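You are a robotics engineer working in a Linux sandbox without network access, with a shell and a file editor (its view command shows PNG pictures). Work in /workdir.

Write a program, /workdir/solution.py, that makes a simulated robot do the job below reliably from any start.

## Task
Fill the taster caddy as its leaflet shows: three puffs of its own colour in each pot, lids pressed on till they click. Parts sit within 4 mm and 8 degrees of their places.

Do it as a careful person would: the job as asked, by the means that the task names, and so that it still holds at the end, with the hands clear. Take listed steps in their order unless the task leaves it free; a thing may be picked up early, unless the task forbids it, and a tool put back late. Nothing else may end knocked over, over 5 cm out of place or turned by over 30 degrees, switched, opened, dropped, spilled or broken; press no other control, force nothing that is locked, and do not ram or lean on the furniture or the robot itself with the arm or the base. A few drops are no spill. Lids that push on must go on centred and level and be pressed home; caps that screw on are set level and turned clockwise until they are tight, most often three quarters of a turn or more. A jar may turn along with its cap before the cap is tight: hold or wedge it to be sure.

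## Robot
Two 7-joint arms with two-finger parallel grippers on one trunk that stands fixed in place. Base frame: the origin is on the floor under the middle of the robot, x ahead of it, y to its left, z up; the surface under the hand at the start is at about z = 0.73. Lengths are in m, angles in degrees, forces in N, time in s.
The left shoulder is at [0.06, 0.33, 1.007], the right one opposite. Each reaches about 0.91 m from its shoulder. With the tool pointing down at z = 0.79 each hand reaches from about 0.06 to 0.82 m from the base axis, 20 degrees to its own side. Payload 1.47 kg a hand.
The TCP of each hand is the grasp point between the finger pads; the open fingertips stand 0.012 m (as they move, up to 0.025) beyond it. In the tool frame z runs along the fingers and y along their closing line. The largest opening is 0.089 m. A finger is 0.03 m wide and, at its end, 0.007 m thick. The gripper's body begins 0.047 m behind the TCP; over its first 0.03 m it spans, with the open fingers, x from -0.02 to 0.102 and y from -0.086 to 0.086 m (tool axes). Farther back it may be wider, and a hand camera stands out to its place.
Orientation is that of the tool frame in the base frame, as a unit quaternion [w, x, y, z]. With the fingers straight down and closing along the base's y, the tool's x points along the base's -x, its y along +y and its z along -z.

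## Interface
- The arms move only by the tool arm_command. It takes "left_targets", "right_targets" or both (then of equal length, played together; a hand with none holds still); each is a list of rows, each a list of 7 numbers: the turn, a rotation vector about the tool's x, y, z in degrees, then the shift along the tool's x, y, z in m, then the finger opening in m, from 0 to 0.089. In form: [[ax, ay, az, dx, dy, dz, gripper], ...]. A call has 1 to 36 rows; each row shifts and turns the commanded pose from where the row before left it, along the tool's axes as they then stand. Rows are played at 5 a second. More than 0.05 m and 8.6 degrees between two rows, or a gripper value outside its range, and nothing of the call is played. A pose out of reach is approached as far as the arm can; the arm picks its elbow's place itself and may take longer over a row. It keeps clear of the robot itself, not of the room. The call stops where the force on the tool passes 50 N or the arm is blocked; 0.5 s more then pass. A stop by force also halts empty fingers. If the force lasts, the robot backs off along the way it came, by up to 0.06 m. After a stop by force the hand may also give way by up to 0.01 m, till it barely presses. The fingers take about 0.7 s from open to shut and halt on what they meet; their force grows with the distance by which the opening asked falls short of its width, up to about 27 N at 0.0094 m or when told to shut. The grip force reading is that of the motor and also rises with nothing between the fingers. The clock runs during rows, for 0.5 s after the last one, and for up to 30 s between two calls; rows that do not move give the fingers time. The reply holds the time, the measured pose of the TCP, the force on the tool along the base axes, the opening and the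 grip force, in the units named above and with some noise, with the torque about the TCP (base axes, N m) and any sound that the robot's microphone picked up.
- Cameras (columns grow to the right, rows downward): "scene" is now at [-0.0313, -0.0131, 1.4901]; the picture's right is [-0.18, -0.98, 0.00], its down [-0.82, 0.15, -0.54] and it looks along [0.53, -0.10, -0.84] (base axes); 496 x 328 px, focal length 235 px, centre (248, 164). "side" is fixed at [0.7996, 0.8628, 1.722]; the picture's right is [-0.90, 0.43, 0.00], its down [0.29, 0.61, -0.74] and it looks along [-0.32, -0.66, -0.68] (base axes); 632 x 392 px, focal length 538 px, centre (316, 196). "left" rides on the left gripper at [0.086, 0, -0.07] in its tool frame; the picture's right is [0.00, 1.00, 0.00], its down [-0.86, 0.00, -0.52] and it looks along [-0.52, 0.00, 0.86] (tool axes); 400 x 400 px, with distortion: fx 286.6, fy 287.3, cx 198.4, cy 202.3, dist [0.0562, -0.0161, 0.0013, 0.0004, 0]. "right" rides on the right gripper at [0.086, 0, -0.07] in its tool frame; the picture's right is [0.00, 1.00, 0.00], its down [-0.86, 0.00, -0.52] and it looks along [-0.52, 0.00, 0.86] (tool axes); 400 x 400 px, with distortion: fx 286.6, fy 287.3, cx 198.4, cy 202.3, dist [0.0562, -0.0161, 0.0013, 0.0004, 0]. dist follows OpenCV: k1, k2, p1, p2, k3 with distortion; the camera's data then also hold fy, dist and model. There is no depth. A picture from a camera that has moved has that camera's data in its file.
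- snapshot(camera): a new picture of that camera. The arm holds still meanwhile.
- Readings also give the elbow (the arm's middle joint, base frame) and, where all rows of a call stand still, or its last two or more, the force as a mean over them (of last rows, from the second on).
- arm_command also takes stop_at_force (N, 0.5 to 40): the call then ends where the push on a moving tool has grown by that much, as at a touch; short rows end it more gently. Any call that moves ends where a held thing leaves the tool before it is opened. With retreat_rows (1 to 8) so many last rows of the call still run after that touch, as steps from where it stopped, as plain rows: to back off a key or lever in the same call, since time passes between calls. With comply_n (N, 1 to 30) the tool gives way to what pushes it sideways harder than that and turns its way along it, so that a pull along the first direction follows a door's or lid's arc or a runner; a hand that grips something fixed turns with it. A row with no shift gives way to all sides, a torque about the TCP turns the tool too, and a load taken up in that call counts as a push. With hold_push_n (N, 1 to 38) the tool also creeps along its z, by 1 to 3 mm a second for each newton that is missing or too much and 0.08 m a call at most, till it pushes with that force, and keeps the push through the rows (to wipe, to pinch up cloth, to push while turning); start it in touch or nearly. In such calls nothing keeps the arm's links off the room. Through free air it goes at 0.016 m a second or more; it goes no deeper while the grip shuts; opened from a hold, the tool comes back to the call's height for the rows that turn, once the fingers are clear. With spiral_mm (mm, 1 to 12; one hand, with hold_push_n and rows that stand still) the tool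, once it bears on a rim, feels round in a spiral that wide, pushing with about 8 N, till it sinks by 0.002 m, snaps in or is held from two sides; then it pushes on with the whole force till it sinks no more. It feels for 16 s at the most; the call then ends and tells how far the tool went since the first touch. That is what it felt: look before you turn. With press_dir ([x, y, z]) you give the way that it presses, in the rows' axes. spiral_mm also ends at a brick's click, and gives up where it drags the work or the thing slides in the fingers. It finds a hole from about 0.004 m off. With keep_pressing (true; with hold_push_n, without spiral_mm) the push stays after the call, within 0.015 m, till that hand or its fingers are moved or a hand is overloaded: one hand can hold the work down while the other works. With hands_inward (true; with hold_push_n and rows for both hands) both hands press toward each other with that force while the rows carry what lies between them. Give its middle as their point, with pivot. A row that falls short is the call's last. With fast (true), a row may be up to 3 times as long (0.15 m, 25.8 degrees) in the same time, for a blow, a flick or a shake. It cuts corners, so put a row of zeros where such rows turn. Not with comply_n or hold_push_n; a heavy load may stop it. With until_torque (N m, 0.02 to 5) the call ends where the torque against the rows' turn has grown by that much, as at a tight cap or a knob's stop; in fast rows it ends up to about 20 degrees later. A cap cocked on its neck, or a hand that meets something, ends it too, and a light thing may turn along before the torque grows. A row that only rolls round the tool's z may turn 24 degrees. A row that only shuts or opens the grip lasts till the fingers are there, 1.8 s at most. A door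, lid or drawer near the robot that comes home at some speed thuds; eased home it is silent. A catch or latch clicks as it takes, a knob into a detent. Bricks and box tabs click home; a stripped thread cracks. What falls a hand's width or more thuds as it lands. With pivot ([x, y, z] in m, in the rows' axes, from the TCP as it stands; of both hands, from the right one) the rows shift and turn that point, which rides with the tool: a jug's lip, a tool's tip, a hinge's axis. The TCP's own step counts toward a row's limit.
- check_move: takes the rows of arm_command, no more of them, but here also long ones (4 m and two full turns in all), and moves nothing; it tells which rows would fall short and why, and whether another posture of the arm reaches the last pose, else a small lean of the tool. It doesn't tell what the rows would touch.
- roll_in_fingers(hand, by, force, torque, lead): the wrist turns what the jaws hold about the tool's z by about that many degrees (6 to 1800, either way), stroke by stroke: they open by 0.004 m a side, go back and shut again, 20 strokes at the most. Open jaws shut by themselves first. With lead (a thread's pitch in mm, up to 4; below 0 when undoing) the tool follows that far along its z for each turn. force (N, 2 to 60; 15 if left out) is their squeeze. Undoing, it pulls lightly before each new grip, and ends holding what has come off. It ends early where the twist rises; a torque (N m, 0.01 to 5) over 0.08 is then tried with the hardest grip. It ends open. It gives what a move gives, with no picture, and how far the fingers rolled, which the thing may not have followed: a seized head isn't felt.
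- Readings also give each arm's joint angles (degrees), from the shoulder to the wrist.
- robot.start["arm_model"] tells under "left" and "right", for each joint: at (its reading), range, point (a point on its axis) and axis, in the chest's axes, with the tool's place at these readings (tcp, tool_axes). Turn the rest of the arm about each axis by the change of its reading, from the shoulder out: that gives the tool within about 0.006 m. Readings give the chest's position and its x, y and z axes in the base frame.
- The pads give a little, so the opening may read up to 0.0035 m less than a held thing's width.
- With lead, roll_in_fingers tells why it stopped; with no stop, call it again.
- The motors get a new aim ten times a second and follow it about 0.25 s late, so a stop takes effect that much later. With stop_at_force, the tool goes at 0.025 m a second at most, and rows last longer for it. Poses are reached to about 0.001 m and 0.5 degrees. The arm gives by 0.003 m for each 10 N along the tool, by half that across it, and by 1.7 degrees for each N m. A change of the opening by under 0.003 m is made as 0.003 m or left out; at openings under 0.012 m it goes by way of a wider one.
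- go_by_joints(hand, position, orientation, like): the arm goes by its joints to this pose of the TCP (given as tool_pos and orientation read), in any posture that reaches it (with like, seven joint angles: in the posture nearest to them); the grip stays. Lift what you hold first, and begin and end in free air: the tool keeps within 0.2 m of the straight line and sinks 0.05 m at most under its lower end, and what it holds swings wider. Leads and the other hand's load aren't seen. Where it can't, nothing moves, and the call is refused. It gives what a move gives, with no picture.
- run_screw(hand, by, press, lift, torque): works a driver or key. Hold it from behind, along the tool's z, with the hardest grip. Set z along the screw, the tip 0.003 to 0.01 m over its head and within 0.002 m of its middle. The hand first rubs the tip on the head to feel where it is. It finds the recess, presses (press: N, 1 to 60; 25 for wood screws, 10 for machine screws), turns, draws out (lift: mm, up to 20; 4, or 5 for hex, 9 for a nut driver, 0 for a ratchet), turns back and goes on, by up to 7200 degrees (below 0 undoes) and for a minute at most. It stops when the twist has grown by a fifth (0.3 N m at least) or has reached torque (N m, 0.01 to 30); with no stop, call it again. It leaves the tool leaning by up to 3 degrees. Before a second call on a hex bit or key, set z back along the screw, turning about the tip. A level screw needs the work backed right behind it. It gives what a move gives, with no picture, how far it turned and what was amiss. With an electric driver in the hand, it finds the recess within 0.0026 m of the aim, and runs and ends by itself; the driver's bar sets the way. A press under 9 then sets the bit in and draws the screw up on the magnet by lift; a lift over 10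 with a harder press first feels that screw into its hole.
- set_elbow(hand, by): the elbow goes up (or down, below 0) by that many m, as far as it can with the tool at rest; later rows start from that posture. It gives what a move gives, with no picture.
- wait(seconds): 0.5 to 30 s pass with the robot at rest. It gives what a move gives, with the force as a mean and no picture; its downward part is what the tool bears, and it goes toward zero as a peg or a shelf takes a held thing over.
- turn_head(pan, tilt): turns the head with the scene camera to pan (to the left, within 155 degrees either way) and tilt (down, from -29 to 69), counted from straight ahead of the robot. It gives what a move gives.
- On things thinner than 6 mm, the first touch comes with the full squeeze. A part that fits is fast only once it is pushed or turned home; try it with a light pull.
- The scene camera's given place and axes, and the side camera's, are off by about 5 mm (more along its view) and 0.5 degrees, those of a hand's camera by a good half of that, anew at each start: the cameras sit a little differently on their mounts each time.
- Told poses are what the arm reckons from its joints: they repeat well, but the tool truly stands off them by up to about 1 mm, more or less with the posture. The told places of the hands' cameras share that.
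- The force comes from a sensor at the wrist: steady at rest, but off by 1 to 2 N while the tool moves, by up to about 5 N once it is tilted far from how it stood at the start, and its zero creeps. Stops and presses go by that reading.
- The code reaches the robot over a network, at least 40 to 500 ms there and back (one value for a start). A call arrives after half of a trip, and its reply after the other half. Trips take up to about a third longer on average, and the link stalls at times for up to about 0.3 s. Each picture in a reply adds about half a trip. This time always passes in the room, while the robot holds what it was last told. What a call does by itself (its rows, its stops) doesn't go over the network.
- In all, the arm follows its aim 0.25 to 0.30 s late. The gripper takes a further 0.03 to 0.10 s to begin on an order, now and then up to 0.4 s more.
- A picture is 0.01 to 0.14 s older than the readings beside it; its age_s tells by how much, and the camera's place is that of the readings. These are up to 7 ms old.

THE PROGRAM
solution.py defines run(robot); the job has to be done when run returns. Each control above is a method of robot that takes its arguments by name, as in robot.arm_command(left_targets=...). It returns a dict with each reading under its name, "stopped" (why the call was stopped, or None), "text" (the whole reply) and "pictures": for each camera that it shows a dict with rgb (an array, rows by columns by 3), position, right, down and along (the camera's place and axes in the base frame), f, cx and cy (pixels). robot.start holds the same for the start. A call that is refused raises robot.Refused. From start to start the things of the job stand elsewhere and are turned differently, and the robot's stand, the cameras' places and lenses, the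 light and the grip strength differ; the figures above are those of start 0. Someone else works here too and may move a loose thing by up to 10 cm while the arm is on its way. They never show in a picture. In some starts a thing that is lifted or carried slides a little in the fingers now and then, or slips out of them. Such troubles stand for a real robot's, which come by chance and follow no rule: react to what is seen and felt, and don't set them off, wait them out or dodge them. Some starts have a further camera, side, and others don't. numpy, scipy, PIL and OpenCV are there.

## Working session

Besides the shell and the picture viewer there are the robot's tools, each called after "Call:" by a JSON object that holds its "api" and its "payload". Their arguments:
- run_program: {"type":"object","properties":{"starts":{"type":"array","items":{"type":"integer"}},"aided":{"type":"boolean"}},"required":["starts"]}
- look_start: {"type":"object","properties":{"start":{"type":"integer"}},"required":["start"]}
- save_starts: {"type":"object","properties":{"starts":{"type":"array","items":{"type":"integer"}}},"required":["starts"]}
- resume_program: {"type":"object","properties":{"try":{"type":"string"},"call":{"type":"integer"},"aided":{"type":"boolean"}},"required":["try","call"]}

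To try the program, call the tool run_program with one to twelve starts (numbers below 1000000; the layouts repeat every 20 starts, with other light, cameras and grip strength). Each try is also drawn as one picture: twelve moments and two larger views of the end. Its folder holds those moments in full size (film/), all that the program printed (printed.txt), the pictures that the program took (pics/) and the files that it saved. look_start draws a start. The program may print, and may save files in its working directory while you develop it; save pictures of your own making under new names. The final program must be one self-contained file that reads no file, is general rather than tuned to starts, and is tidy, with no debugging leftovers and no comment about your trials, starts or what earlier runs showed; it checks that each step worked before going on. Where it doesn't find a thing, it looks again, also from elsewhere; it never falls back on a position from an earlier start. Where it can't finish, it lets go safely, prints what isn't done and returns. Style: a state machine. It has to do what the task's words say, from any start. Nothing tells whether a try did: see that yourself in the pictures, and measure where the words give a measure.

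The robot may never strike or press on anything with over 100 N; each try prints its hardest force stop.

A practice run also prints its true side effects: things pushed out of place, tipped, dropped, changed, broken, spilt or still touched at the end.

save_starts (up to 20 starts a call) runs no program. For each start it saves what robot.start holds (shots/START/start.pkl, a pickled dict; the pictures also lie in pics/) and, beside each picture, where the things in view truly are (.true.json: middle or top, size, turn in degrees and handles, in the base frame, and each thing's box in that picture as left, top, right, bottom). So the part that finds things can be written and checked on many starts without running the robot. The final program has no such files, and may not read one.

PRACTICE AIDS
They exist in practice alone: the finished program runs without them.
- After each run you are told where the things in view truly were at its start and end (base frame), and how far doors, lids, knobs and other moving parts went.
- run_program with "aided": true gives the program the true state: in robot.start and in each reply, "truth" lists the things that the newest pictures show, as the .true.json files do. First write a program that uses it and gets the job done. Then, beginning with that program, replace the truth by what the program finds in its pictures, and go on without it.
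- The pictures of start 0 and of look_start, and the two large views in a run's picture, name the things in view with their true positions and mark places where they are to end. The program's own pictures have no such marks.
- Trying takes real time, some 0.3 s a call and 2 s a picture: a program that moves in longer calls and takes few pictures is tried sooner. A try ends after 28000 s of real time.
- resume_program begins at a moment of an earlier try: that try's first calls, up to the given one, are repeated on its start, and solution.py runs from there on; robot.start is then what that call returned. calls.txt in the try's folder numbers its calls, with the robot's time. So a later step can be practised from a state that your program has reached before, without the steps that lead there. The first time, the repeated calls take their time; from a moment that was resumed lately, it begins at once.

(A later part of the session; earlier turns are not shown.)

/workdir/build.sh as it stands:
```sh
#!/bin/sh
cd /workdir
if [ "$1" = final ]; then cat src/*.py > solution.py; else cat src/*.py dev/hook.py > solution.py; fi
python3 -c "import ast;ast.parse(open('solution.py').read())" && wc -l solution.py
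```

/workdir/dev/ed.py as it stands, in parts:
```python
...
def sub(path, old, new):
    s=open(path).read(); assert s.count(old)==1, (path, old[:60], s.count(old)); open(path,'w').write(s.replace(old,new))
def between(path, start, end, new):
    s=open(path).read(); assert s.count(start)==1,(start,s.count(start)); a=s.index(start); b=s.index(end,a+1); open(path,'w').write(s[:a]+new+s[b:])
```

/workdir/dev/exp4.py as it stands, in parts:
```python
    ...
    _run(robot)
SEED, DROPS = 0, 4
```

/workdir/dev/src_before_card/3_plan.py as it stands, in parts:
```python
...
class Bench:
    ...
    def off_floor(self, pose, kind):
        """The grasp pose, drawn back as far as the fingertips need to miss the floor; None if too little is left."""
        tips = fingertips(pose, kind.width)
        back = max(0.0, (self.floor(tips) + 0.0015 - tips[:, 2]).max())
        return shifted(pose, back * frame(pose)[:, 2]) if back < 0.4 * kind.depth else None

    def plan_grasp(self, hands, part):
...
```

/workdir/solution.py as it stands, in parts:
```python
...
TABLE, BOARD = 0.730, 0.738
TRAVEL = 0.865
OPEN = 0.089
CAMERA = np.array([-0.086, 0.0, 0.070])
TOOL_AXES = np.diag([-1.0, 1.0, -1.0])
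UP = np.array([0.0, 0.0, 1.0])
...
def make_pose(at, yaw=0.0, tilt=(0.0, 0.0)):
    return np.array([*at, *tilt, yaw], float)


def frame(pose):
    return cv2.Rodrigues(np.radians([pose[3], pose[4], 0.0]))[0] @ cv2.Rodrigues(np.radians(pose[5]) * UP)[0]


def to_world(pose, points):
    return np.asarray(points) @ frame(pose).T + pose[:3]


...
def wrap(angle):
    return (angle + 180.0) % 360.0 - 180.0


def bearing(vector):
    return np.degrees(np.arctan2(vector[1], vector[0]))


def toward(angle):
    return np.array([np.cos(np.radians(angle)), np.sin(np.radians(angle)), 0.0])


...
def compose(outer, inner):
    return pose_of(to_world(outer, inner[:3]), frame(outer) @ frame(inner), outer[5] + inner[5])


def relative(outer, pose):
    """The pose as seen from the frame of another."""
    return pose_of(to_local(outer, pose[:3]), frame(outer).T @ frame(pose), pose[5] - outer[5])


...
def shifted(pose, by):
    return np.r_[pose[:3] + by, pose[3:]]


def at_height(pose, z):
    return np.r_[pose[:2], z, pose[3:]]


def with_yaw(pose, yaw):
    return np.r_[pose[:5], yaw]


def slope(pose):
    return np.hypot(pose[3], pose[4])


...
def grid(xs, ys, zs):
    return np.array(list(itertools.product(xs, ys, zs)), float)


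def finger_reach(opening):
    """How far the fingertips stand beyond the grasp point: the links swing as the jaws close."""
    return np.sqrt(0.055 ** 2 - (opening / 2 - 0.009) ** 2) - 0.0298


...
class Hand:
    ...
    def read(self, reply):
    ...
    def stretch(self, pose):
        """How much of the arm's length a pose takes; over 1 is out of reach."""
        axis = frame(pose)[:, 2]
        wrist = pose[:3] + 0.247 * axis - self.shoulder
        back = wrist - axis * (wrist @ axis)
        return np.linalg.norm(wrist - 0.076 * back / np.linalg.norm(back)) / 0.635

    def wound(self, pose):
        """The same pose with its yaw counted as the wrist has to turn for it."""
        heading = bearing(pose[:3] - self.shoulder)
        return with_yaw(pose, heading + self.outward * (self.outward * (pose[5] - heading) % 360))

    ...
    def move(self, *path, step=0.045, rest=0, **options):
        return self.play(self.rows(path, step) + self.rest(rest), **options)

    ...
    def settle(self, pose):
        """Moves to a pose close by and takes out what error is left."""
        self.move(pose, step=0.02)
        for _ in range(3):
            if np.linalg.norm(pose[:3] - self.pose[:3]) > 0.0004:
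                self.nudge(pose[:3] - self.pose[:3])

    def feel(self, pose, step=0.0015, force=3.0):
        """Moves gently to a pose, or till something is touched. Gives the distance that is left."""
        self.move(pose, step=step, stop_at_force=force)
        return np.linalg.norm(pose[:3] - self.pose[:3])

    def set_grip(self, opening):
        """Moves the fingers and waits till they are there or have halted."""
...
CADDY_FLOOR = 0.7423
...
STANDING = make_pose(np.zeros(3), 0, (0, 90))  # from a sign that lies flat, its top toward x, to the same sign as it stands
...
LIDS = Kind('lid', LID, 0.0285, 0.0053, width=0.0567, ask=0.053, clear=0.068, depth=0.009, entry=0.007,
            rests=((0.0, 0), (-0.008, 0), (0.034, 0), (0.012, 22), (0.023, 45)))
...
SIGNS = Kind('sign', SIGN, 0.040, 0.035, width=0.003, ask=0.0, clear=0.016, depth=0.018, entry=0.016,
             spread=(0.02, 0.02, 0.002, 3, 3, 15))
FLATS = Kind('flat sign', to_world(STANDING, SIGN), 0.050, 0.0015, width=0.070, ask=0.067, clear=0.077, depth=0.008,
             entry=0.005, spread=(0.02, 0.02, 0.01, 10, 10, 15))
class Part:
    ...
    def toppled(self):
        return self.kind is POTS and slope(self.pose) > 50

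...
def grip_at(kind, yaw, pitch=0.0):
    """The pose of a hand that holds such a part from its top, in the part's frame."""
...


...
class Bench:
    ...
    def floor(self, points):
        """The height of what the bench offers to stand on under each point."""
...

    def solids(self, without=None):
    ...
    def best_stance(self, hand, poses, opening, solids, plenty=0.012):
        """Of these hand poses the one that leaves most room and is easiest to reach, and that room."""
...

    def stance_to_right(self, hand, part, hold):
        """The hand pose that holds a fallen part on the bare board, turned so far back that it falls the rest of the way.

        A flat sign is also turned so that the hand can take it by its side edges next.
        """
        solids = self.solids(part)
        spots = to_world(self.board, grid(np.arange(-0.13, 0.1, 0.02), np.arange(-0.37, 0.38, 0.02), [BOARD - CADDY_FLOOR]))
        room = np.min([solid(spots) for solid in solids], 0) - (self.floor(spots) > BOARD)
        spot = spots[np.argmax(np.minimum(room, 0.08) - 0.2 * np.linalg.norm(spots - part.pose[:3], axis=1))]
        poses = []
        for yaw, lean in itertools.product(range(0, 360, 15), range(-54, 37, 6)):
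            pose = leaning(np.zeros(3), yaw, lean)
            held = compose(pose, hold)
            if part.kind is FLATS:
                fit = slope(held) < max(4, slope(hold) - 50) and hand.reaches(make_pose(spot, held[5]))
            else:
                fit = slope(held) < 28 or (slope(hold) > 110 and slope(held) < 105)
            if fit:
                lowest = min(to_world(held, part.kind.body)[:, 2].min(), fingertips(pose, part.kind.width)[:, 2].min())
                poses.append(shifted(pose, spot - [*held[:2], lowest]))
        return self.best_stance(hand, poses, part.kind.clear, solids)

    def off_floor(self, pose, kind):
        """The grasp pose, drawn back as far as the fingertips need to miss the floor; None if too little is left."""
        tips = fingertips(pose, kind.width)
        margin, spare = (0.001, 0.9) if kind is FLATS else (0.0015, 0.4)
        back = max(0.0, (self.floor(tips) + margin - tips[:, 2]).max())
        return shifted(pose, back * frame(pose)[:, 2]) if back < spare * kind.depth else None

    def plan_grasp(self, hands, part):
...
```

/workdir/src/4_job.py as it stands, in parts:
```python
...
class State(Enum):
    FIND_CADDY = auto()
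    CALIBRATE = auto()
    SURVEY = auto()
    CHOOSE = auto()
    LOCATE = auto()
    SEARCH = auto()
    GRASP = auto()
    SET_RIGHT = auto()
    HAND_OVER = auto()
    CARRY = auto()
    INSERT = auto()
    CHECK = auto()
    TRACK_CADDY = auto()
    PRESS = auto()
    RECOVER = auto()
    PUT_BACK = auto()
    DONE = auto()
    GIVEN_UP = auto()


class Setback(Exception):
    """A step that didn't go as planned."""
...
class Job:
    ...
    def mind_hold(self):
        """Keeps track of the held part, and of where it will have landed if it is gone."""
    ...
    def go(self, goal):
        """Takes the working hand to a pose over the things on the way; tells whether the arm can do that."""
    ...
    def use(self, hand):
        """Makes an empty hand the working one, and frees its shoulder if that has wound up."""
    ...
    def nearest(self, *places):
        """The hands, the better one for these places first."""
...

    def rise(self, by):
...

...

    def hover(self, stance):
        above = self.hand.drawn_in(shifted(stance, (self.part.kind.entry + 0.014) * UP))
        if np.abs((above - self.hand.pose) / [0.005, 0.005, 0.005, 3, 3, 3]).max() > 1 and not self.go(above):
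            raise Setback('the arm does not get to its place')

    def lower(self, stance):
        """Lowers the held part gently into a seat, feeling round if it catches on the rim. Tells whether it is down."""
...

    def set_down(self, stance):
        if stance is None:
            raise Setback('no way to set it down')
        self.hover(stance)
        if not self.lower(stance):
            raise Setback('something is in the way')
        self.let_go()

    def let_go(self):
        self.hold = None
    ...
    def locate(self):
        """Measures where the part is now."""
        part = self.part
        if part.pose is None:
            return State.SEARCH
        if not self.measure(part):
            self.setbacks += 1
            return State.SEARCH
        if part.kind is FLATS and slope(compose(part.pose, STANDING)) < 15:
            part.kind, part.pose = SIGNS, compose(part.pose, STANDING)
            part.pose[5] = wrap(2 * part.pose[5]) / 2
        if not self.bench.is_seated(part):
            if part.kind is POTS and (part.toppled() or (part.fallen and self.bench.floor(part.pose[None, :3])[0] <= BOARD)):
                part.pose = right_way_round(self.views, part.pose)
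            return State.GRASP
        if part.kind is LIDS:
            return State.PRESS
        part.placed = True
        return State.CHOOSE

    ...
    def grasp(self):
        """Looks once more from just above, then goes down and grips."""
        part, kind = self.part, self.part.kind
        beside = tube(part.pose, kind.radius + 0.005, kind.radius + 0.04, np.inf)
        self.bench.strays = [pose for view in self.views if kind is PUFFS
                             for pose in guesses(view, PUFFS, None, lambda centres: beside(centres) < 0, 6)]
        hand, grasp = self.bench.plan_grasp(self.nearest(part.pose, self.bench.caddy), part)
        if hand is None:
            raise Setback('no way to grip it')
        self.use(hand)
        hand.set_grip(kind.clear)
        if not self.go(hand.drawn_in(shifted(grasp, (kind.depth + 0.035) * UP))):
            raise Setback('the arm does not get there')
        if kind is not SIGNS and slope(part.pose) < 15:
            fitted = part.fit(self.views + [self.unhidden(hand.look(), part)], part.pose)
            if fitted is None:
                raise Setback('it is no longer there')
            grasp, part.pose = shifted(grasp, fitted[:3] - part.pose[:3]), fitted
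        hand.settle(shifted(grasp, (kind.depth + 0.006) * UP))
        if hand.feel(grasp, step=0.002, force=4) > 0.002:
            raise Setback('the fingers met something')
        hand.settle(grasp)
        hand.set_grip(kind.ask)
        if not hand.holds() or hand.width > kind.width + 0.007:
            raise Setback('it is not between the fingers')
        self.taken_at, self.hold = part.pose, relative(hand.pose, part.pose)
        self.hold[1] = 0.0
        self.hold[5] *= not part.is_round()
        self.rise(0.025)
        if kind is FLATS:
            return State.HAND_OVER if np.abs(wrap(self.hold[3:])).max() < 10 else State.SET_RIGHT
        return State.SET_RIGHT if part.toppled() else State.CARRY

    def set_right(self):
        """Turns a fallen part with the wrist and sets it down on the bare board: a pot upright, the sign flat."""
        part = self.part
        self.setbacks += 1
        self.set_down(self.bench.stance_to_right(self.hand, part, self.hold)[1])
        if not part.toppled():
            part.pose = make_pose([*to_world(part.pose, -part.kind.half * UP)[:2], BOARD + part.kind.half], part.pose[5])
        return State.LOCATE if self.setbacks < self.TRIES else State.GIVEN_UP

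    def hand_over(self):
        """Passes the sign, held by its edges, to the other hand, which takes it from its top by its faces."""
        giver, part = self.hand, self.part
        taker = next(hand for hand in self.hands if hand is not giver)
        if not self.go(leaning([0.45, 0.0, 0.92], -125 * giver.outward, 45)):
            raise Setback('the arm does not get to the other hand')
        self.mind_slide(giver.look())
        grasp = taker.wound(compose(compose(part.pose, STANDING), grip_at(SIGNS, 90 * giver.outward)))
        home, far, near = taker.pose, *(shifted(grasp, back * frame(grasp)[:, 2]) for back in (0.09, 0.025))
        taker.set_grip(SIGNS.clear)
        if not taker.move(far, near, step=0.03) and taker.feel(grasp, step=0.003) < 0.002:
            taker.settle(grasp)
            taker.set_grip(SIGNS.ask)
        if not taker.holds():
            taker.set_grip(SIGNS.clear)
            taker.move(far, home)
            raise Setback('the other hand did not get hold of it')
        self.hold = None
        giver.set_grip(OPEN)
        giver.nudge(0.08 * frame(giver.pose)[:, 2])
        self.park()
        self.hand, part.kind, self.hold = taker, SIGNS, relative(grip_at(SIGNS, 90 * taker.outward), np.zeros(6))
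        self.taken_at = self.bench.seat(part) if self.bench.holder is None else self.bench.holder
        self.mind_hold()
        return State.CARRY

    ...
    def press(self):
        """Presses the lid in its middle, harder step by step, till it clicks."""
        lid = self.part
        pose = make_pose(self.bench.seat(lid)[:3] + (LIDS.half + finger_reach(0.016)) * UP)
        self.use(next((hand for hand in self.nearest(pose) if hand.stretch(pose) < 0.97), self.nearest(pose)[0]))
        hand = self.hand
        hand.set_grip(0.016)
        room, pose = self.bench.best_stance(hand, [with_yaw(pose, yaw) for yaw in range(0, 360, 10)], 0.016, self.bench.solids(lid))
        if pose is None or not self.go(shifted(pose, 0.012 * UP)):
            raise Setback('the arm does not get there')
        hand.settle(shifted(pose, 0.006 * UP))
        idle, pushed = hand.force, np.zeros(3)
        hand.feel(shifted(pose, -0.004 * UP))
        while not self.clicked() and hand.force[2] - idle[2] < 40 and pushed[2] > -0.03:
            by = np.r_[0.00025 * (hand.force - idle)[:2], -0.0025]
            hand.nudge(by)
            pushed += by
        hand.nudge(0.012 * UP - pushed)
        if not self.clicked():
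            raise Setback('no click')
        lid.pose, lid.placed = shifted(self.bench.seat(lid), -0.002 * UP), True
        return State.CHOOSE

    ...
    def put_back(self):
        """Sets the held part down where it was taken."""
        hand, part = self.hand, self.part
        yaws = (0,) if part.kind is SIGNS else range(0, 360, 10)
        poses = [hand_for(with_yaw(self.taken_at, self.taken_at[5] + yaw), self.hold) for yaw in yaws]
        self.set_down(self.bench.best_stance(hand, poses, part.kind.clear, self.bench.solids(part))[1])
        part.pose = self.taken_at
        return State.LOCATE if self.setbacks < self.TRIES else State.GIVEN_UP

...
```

View /tmp/v/m.png

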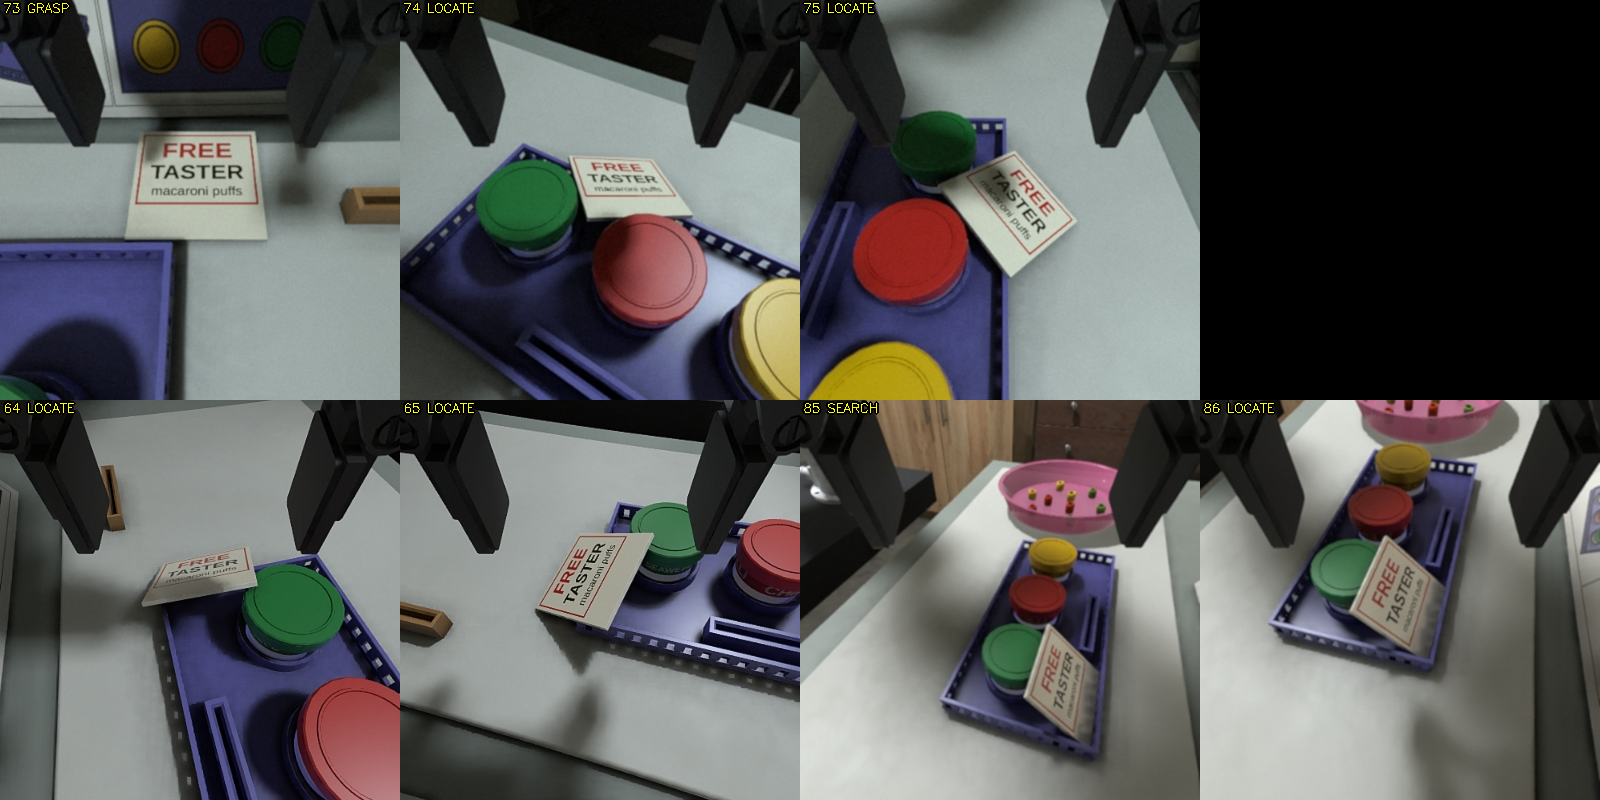

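```bash
cd /workdir; cp -r src dev/src_before_drag; cat > /tmp/e.py <<'EOF'
exec(open('dev/ed.py').read())
sub(P, """        margin, spare = (0.001, 0.9) if kind is FLATS else (0.0015, 0.4)
        back = max(0.0, (self.floor(tips) + margin - tips[:, 2]).max())
        return shifted(pose, back * frame(pose)[:, 2]) if back < spare * kind.depth else None
""", """        back = max(0.0, (self.floor(tips) + 0.0015 - tips[:, 2]).max())
        return shifted(pose, back * frame(pose)[:, 2]) if back < (1.05 if kind is FLATS else 0.4) * kind.depth else None
""")
sub(P, """    def stance_to_right(self, hand, part, hold):""", """    def free_spot(self, part):
        \"\"\"A place on the bare board near the part, with room all round.\"\"\"
        spots = to_world(self.board, grid(np.arange(-0.13, 0.1, 0.02), np.arange(-0.37, 0.38, 0.02), [BOARD - CADDY_FLOOR]))
        room = np.min([solid(spots) for solid in self.solids(part)], 0) - (self.floor(spots) > BOARD)
        return spots[np.argmax(np.minimum(room, 0.08) - 0.2 * np.linalg.norm(spots - part.pose[:3], axis=1))]

    def stance_to_right(self, hand, part, hold):""")
sub(P, """        solids = self.solids(part)
        spots = to_world(self.board, grid(np.arange(-0.13, 0.1, 0.02), np.arange(-0.37, 0.38, 0.02), [BOARD - CADDY_FLOOR]))
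        room = np.min([solid(spots) for solid in solids], 0) - (self.floor(spots) > BOARD)
        spot = spots[np.argmax(np.minimum(room, 0.08) - 0.2 * np.linalg.norm(spots - part.pose[:3], axis=1))]
        poses = []
""", """        spot, poses = self.free_spot(part), []
""")
sub(P, """                poses.append(shifted(pose, spot - [*held[:2], lowest]))
        return self.best_stance(hand, poses, part.kind.clear, solids)""", """                poses.append(shifted(pose, spot - [*held[:2], lowest]))
        return self.best_stance(hand, poses, part.kind.clear, self.solids(part))""")
sub(J, """    SET_RIGHT = auto()
""", """    DRAG = auto()
    SET_RIGHT = auto()
""")
sub(J, """    def set_down(self, stance):
        if stance is None:
            raise Setback('no way to set it down')
        self.hover(stance)
        if not self.lower(stance):
            raise Setback('something is in the way')
        self.let_go()

""", """    def point_at(self, at):
        \"\"\"Brings the fingertips, nearly shut, just over a point. Gives the hand's pose at which they touch it.\"\"\"
        pose = make_pose(at + finger_reach(POINTING) * UP)
        self.use(next((hand for hand in self.nearest(pose) if hand.stretch(pose) < 0.97), self.nearest(pose)[0]))
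        self.hand.set_grip(POINTING)
        poses = [with_yaw(pose, yaw) for yaw in range(0, 360, 10)]
        _, pose = self.bench.best_stance(self.hand, poses, POINTING, self.bench.solids(self.part))
        if pose is None or not self.go(shifted(pose, 0.012 * UP)):
            raise Setback('the arm does not get there')
        return pose

""")
sub(J, """    def hover(self, stance):
""", """    def hover(self, stance):
        if stance is None:
            raise Setback('no way to set it down')
""")
sub(C, "OPEN = 0.089\n", "OPEN, POINTING = 0.089, 0.016\n")
sub(J, """            part.pose[5] = wrap(2 * part.pose[5]) / 2
""", """            part.pose[5] = wrap(2 * part.pose[5]) / 2
        elif part.kind is FLATS and slope(part.pose) < 4:
            part.pose[3:5] = 0.0
""")
sub(J, """        if hand is None:
            raise Setback('no way to grip it')
""", """        if hand is None and kind is FLATS:
            return State.DRAG
        if hand is None:
            raise Setback('no way to grip it')
""")
sub(J, """            raise Setback('the fingers met something')
        hand.settle(grasp)
""", """            raise Setback('the fingers met something')
        if kind is FLATS:
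            hand.feel(shifted(grasp, -0.006 * UP), step=0.001)
            grasp = at_height(grasp, hand.pose[2] + finger_reach(kind.width) - finger_reach(kind.clear) + 0.0002)
        hand.settle(grasp)
""")
between(J, "    def set_right(self):", "        if not part.toppled():\n            part.pose = make_pose([*to_world", '''    def drag(self):
        """Draws a fallen sign that leaves the fingers no room out onto the bare board, with the fingertips on its face."""
        part = self.part
        self.setbacks += 1
        way = toward(bearing(self.bench.free_spot(part) - part.pose[:3]))
        pose = self.point_at(part.pose[:3] + 0.012 * way + 0.02 * np.sin(np.radians(slope(part.pose))) * UP)
        self.hand.feel(shifted(pose, -0.04 * UP))
        self.hand.move(shifted(self.hand.pose, 0.05 * way), step=0.003, hold_push_n=4)
        self.rise(0.04)
        part.pose = make_pose([*(part.pose[:3] + 0.05 * way)[:2], BOARD + FLATS.half], part.pose[5])
        return State.LOCATE if self.setbacks < self.TRIES else State.GIVEN_UP

    def set_right(self):
        """Turns a fallen part with the wrist and sets it down on the bare board: a pot upright, the sign flat."""
        part = self.part
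        self.setbacks += 1
        _, stance = self.bench.stance_to_right(self.hand, part, self.hold)
        self.hover(stance)
        self.hand.feel(shifted(stance, -0.002 * UP))
        self.mind_hold()
        self.let_go()
''')
sub(J, """        grasp = taker.wound(compose(compose(part.pose, STANDING), grip_at(SIGNS, 90 * giver.outward)))
""", """        pitch = next((pitch for pitch in (0, -12, -24) if taker.stretch(compose(seat, grip_at(SIGNS, yaw, pitch))) < 0.97), -36)
        grasp = taker.wound(compose(compose(part.pose, STANDING), grip_at(SIGNS, -yaw, pitch)))
""")
sub(J, """        taker = next(hand for hand in self.hands if hand is not giver)
""", """        taker = next(hand for hand in self.hands if hand is not giver)
        seat, yaw = self.bench.seat(part), 90 * taker.outward
""")
sub(J, "relative(grip_at(SIGNS, 90 * taker.outward), np.zeros(6))", "relative(grip_at(SIGNS, yaw, pitch), np.zeros(6))")
sub(J, "self.taken_at = self.bench.seat(part) if self.bench.holder is None", "self.taken_at = seat if self.bench.holder is None")
between(J, "        pose = make_pose(self.bench.seat(lid)[:3] + (LIDS.half + finger_reach(0.016)) * UP)", "        hand.settle(shifted(pose, 0.006 * UP))", """        pose, hand = self.point_at(self.bench.seat(lid)[:3] + LIDS.half * UP), self.hand
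""")
sub(J, """        self.set_down(self.bench.best_stance(hand, poses, part.kind.clear, self.bench.solids(part))[1])
""", """        _, stance = self.bench.best_stance(hand, poses, part.kind.clear, self.bench.solids(part))
        self.hover(stance)
        if not self.lower(stance):
            raise Setback('something is in the way')
        self.let_go()
""")
EOF
cat dev/ed.py; python3 /tmp/e.py && ./build.sh && sed -i 's/SEED, DROPS = 0, 4/SEED, DROPS = 0, 3/' dev/exp4.py && cat dev/exp4.py >> solution.py; sed -n '/def drag/,/def carry/p;/def press/,/def recover/p' src/4_job.py
```

```text
C,V,P,J=('/workdir/src/'+n for n in ('1_core.py','2_vision.py','3_plan.py','4_job.py'))
def sub(path, old, new):
    s=open(path).read(); assert s.count(old)==1, (path, old[:60], s.count(old)); open(path,'w').write(s.replace(old,new))
def between(path, start, end, new):
    s=open(path).read(); assert s.count(start)==1,(start,s.count(start)); a=s.index(start); b=s.index(end,a+1); open(path,'w').write(s[:a]+new+s[b:])
1745 solution.py
    def drag(self):
        """Draws a fallen sign that leaves the fingers no room out onto the bare board, with the fingertips on its face."""
        part = self.part
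        self.setbacks += 1
        way = toward(bearing(self.bench.free_spot(part) - part.pose[:3]))
        pose = self.point_at(part.pose[:3] + 0.012 * way + 0.02 * np.sin(np.radians(slope(part.pose))) * UP)
        self.hand.feel(shifted(pose, -0.04 * UP))
        self.hand.move(shifted(self.hand.pose, 0.05 * way), step=0.003, hold_push_n=4)
        self.rise(0.04)
        part.pose = make_pose([*(part.pose[:3] + 0.05 * way)[:2], BOARD + FLATS.half], part.pose[5])
        return State.LOCATE if self.setbacks < self.TRIES else State.GIVEN_UP

    def set_right(self):
        """Turns a fallen part with the wrist and sets it down on the bare board: a pot upright, the sign flat."""
        part = self.part
        self.setbacks += 1
        _, stance = self.bench.stance_to_right(self.hand, part, self.hold)
        self.hover(stance)
        self.hand.feel(shifted(stance, -0.002 * UP))
        self.mind_hold()
        self.let_go()
        if not part.toppled():
            part.pose = make_pose([*to_world(part.pose, -part.kind.half * UP)[:2], BOARD + part.kind.half], part.pose[5])
        return State.LOCATE if self.setbacks < self.TRIES else State.GIVEN_UP

    def hand_over(self):
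        """Passes the sign, held by its edges, to the other hand, which takes it from its top by its faces."""
        giver, part = self.hand, self.part
        taker = next(hand for hand in self.hands if hand is not giver)
        seat, yaw = self.bench.seat(part), 90 * taker.outward
        if not self.go(leaning([0.45, 0.0, 0.92], -125 * giver.outward, 45)):
            raise Setback('the arm does not get to the other hand')
        self.mind_slide(giver.look())
        pitch = next((pitch for pitch in (0, -12, -24) if taker.stretch(compose(seat, grip_at(SIGNS, yaw, pitch))) < 0.97), -36)
        grasp = taker.wound(compose(compose(part.pose, STANDING), grip_at(SIGNS, -yaw, pitch)))
        home, far, near = taker.pose, *(shifted(grasp, back * frame(grasp)[:, 2]) for back in (0.09, 0.025))
        taker.set_grip(SIGNS.clear)
        if not taker.move(far, near, step=0.03) and taker.feel(grasp, step=0.003) < 0.002:
            taker.settle(grasp)
            taker.set_grip(SIGNS.ask)
        if not taker.holds():
            taker.set_grip(SIGNS.clear)
            taker.move(far, home)
            raise Setback('the other hand did not get hold of it')
        self.hold = None
        giver.set_grip(OPEN)
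        giver.nudge(0.08 * frame(giver.pose)[:, 2])
        self.park()
        self.hand, part.kind, self.hold = taker, SIGNS, relative(grip_at(SIGNS, yaw, pitch), np.zeros(6))
        self.taken_at = seat if self.bench.holder is None else self.bench.holder
        self.mind_hold()
        return State.CARRY

    def carry(self):
    def press(self):
        """Presses the lid in its middle, harder step by step, till it clicks."""
        lid = self.part
        pose, hand = self.point_at(self.bench.seat(lid)[:3] + LIDS.half * UP), self.hand
        hand.settle(shifted(pose, 0.006 * UP))
        idle, pushed = hand.force, np.zeros(3)
        hand.feel(shifted(pose, -0.004 * UP))
        while not self.clicked() and hand.force[2] - idle[2] < 40 and pushed[2] > -0.03:
            by = np.r_[0.00025 * (hand.force - idle)[:2], -0.0025]
            hand.nudge(by)
            pushed += by
        hand.nudge(0.012 * UP - pushed)
        if not self.clicked():
            raise Setback('no click')
        lid.pose, lid.placed = shifted(self.bench.seat(lid), -0.002 * UP), True
        return State.CHOOSE

    def recover(self):
```

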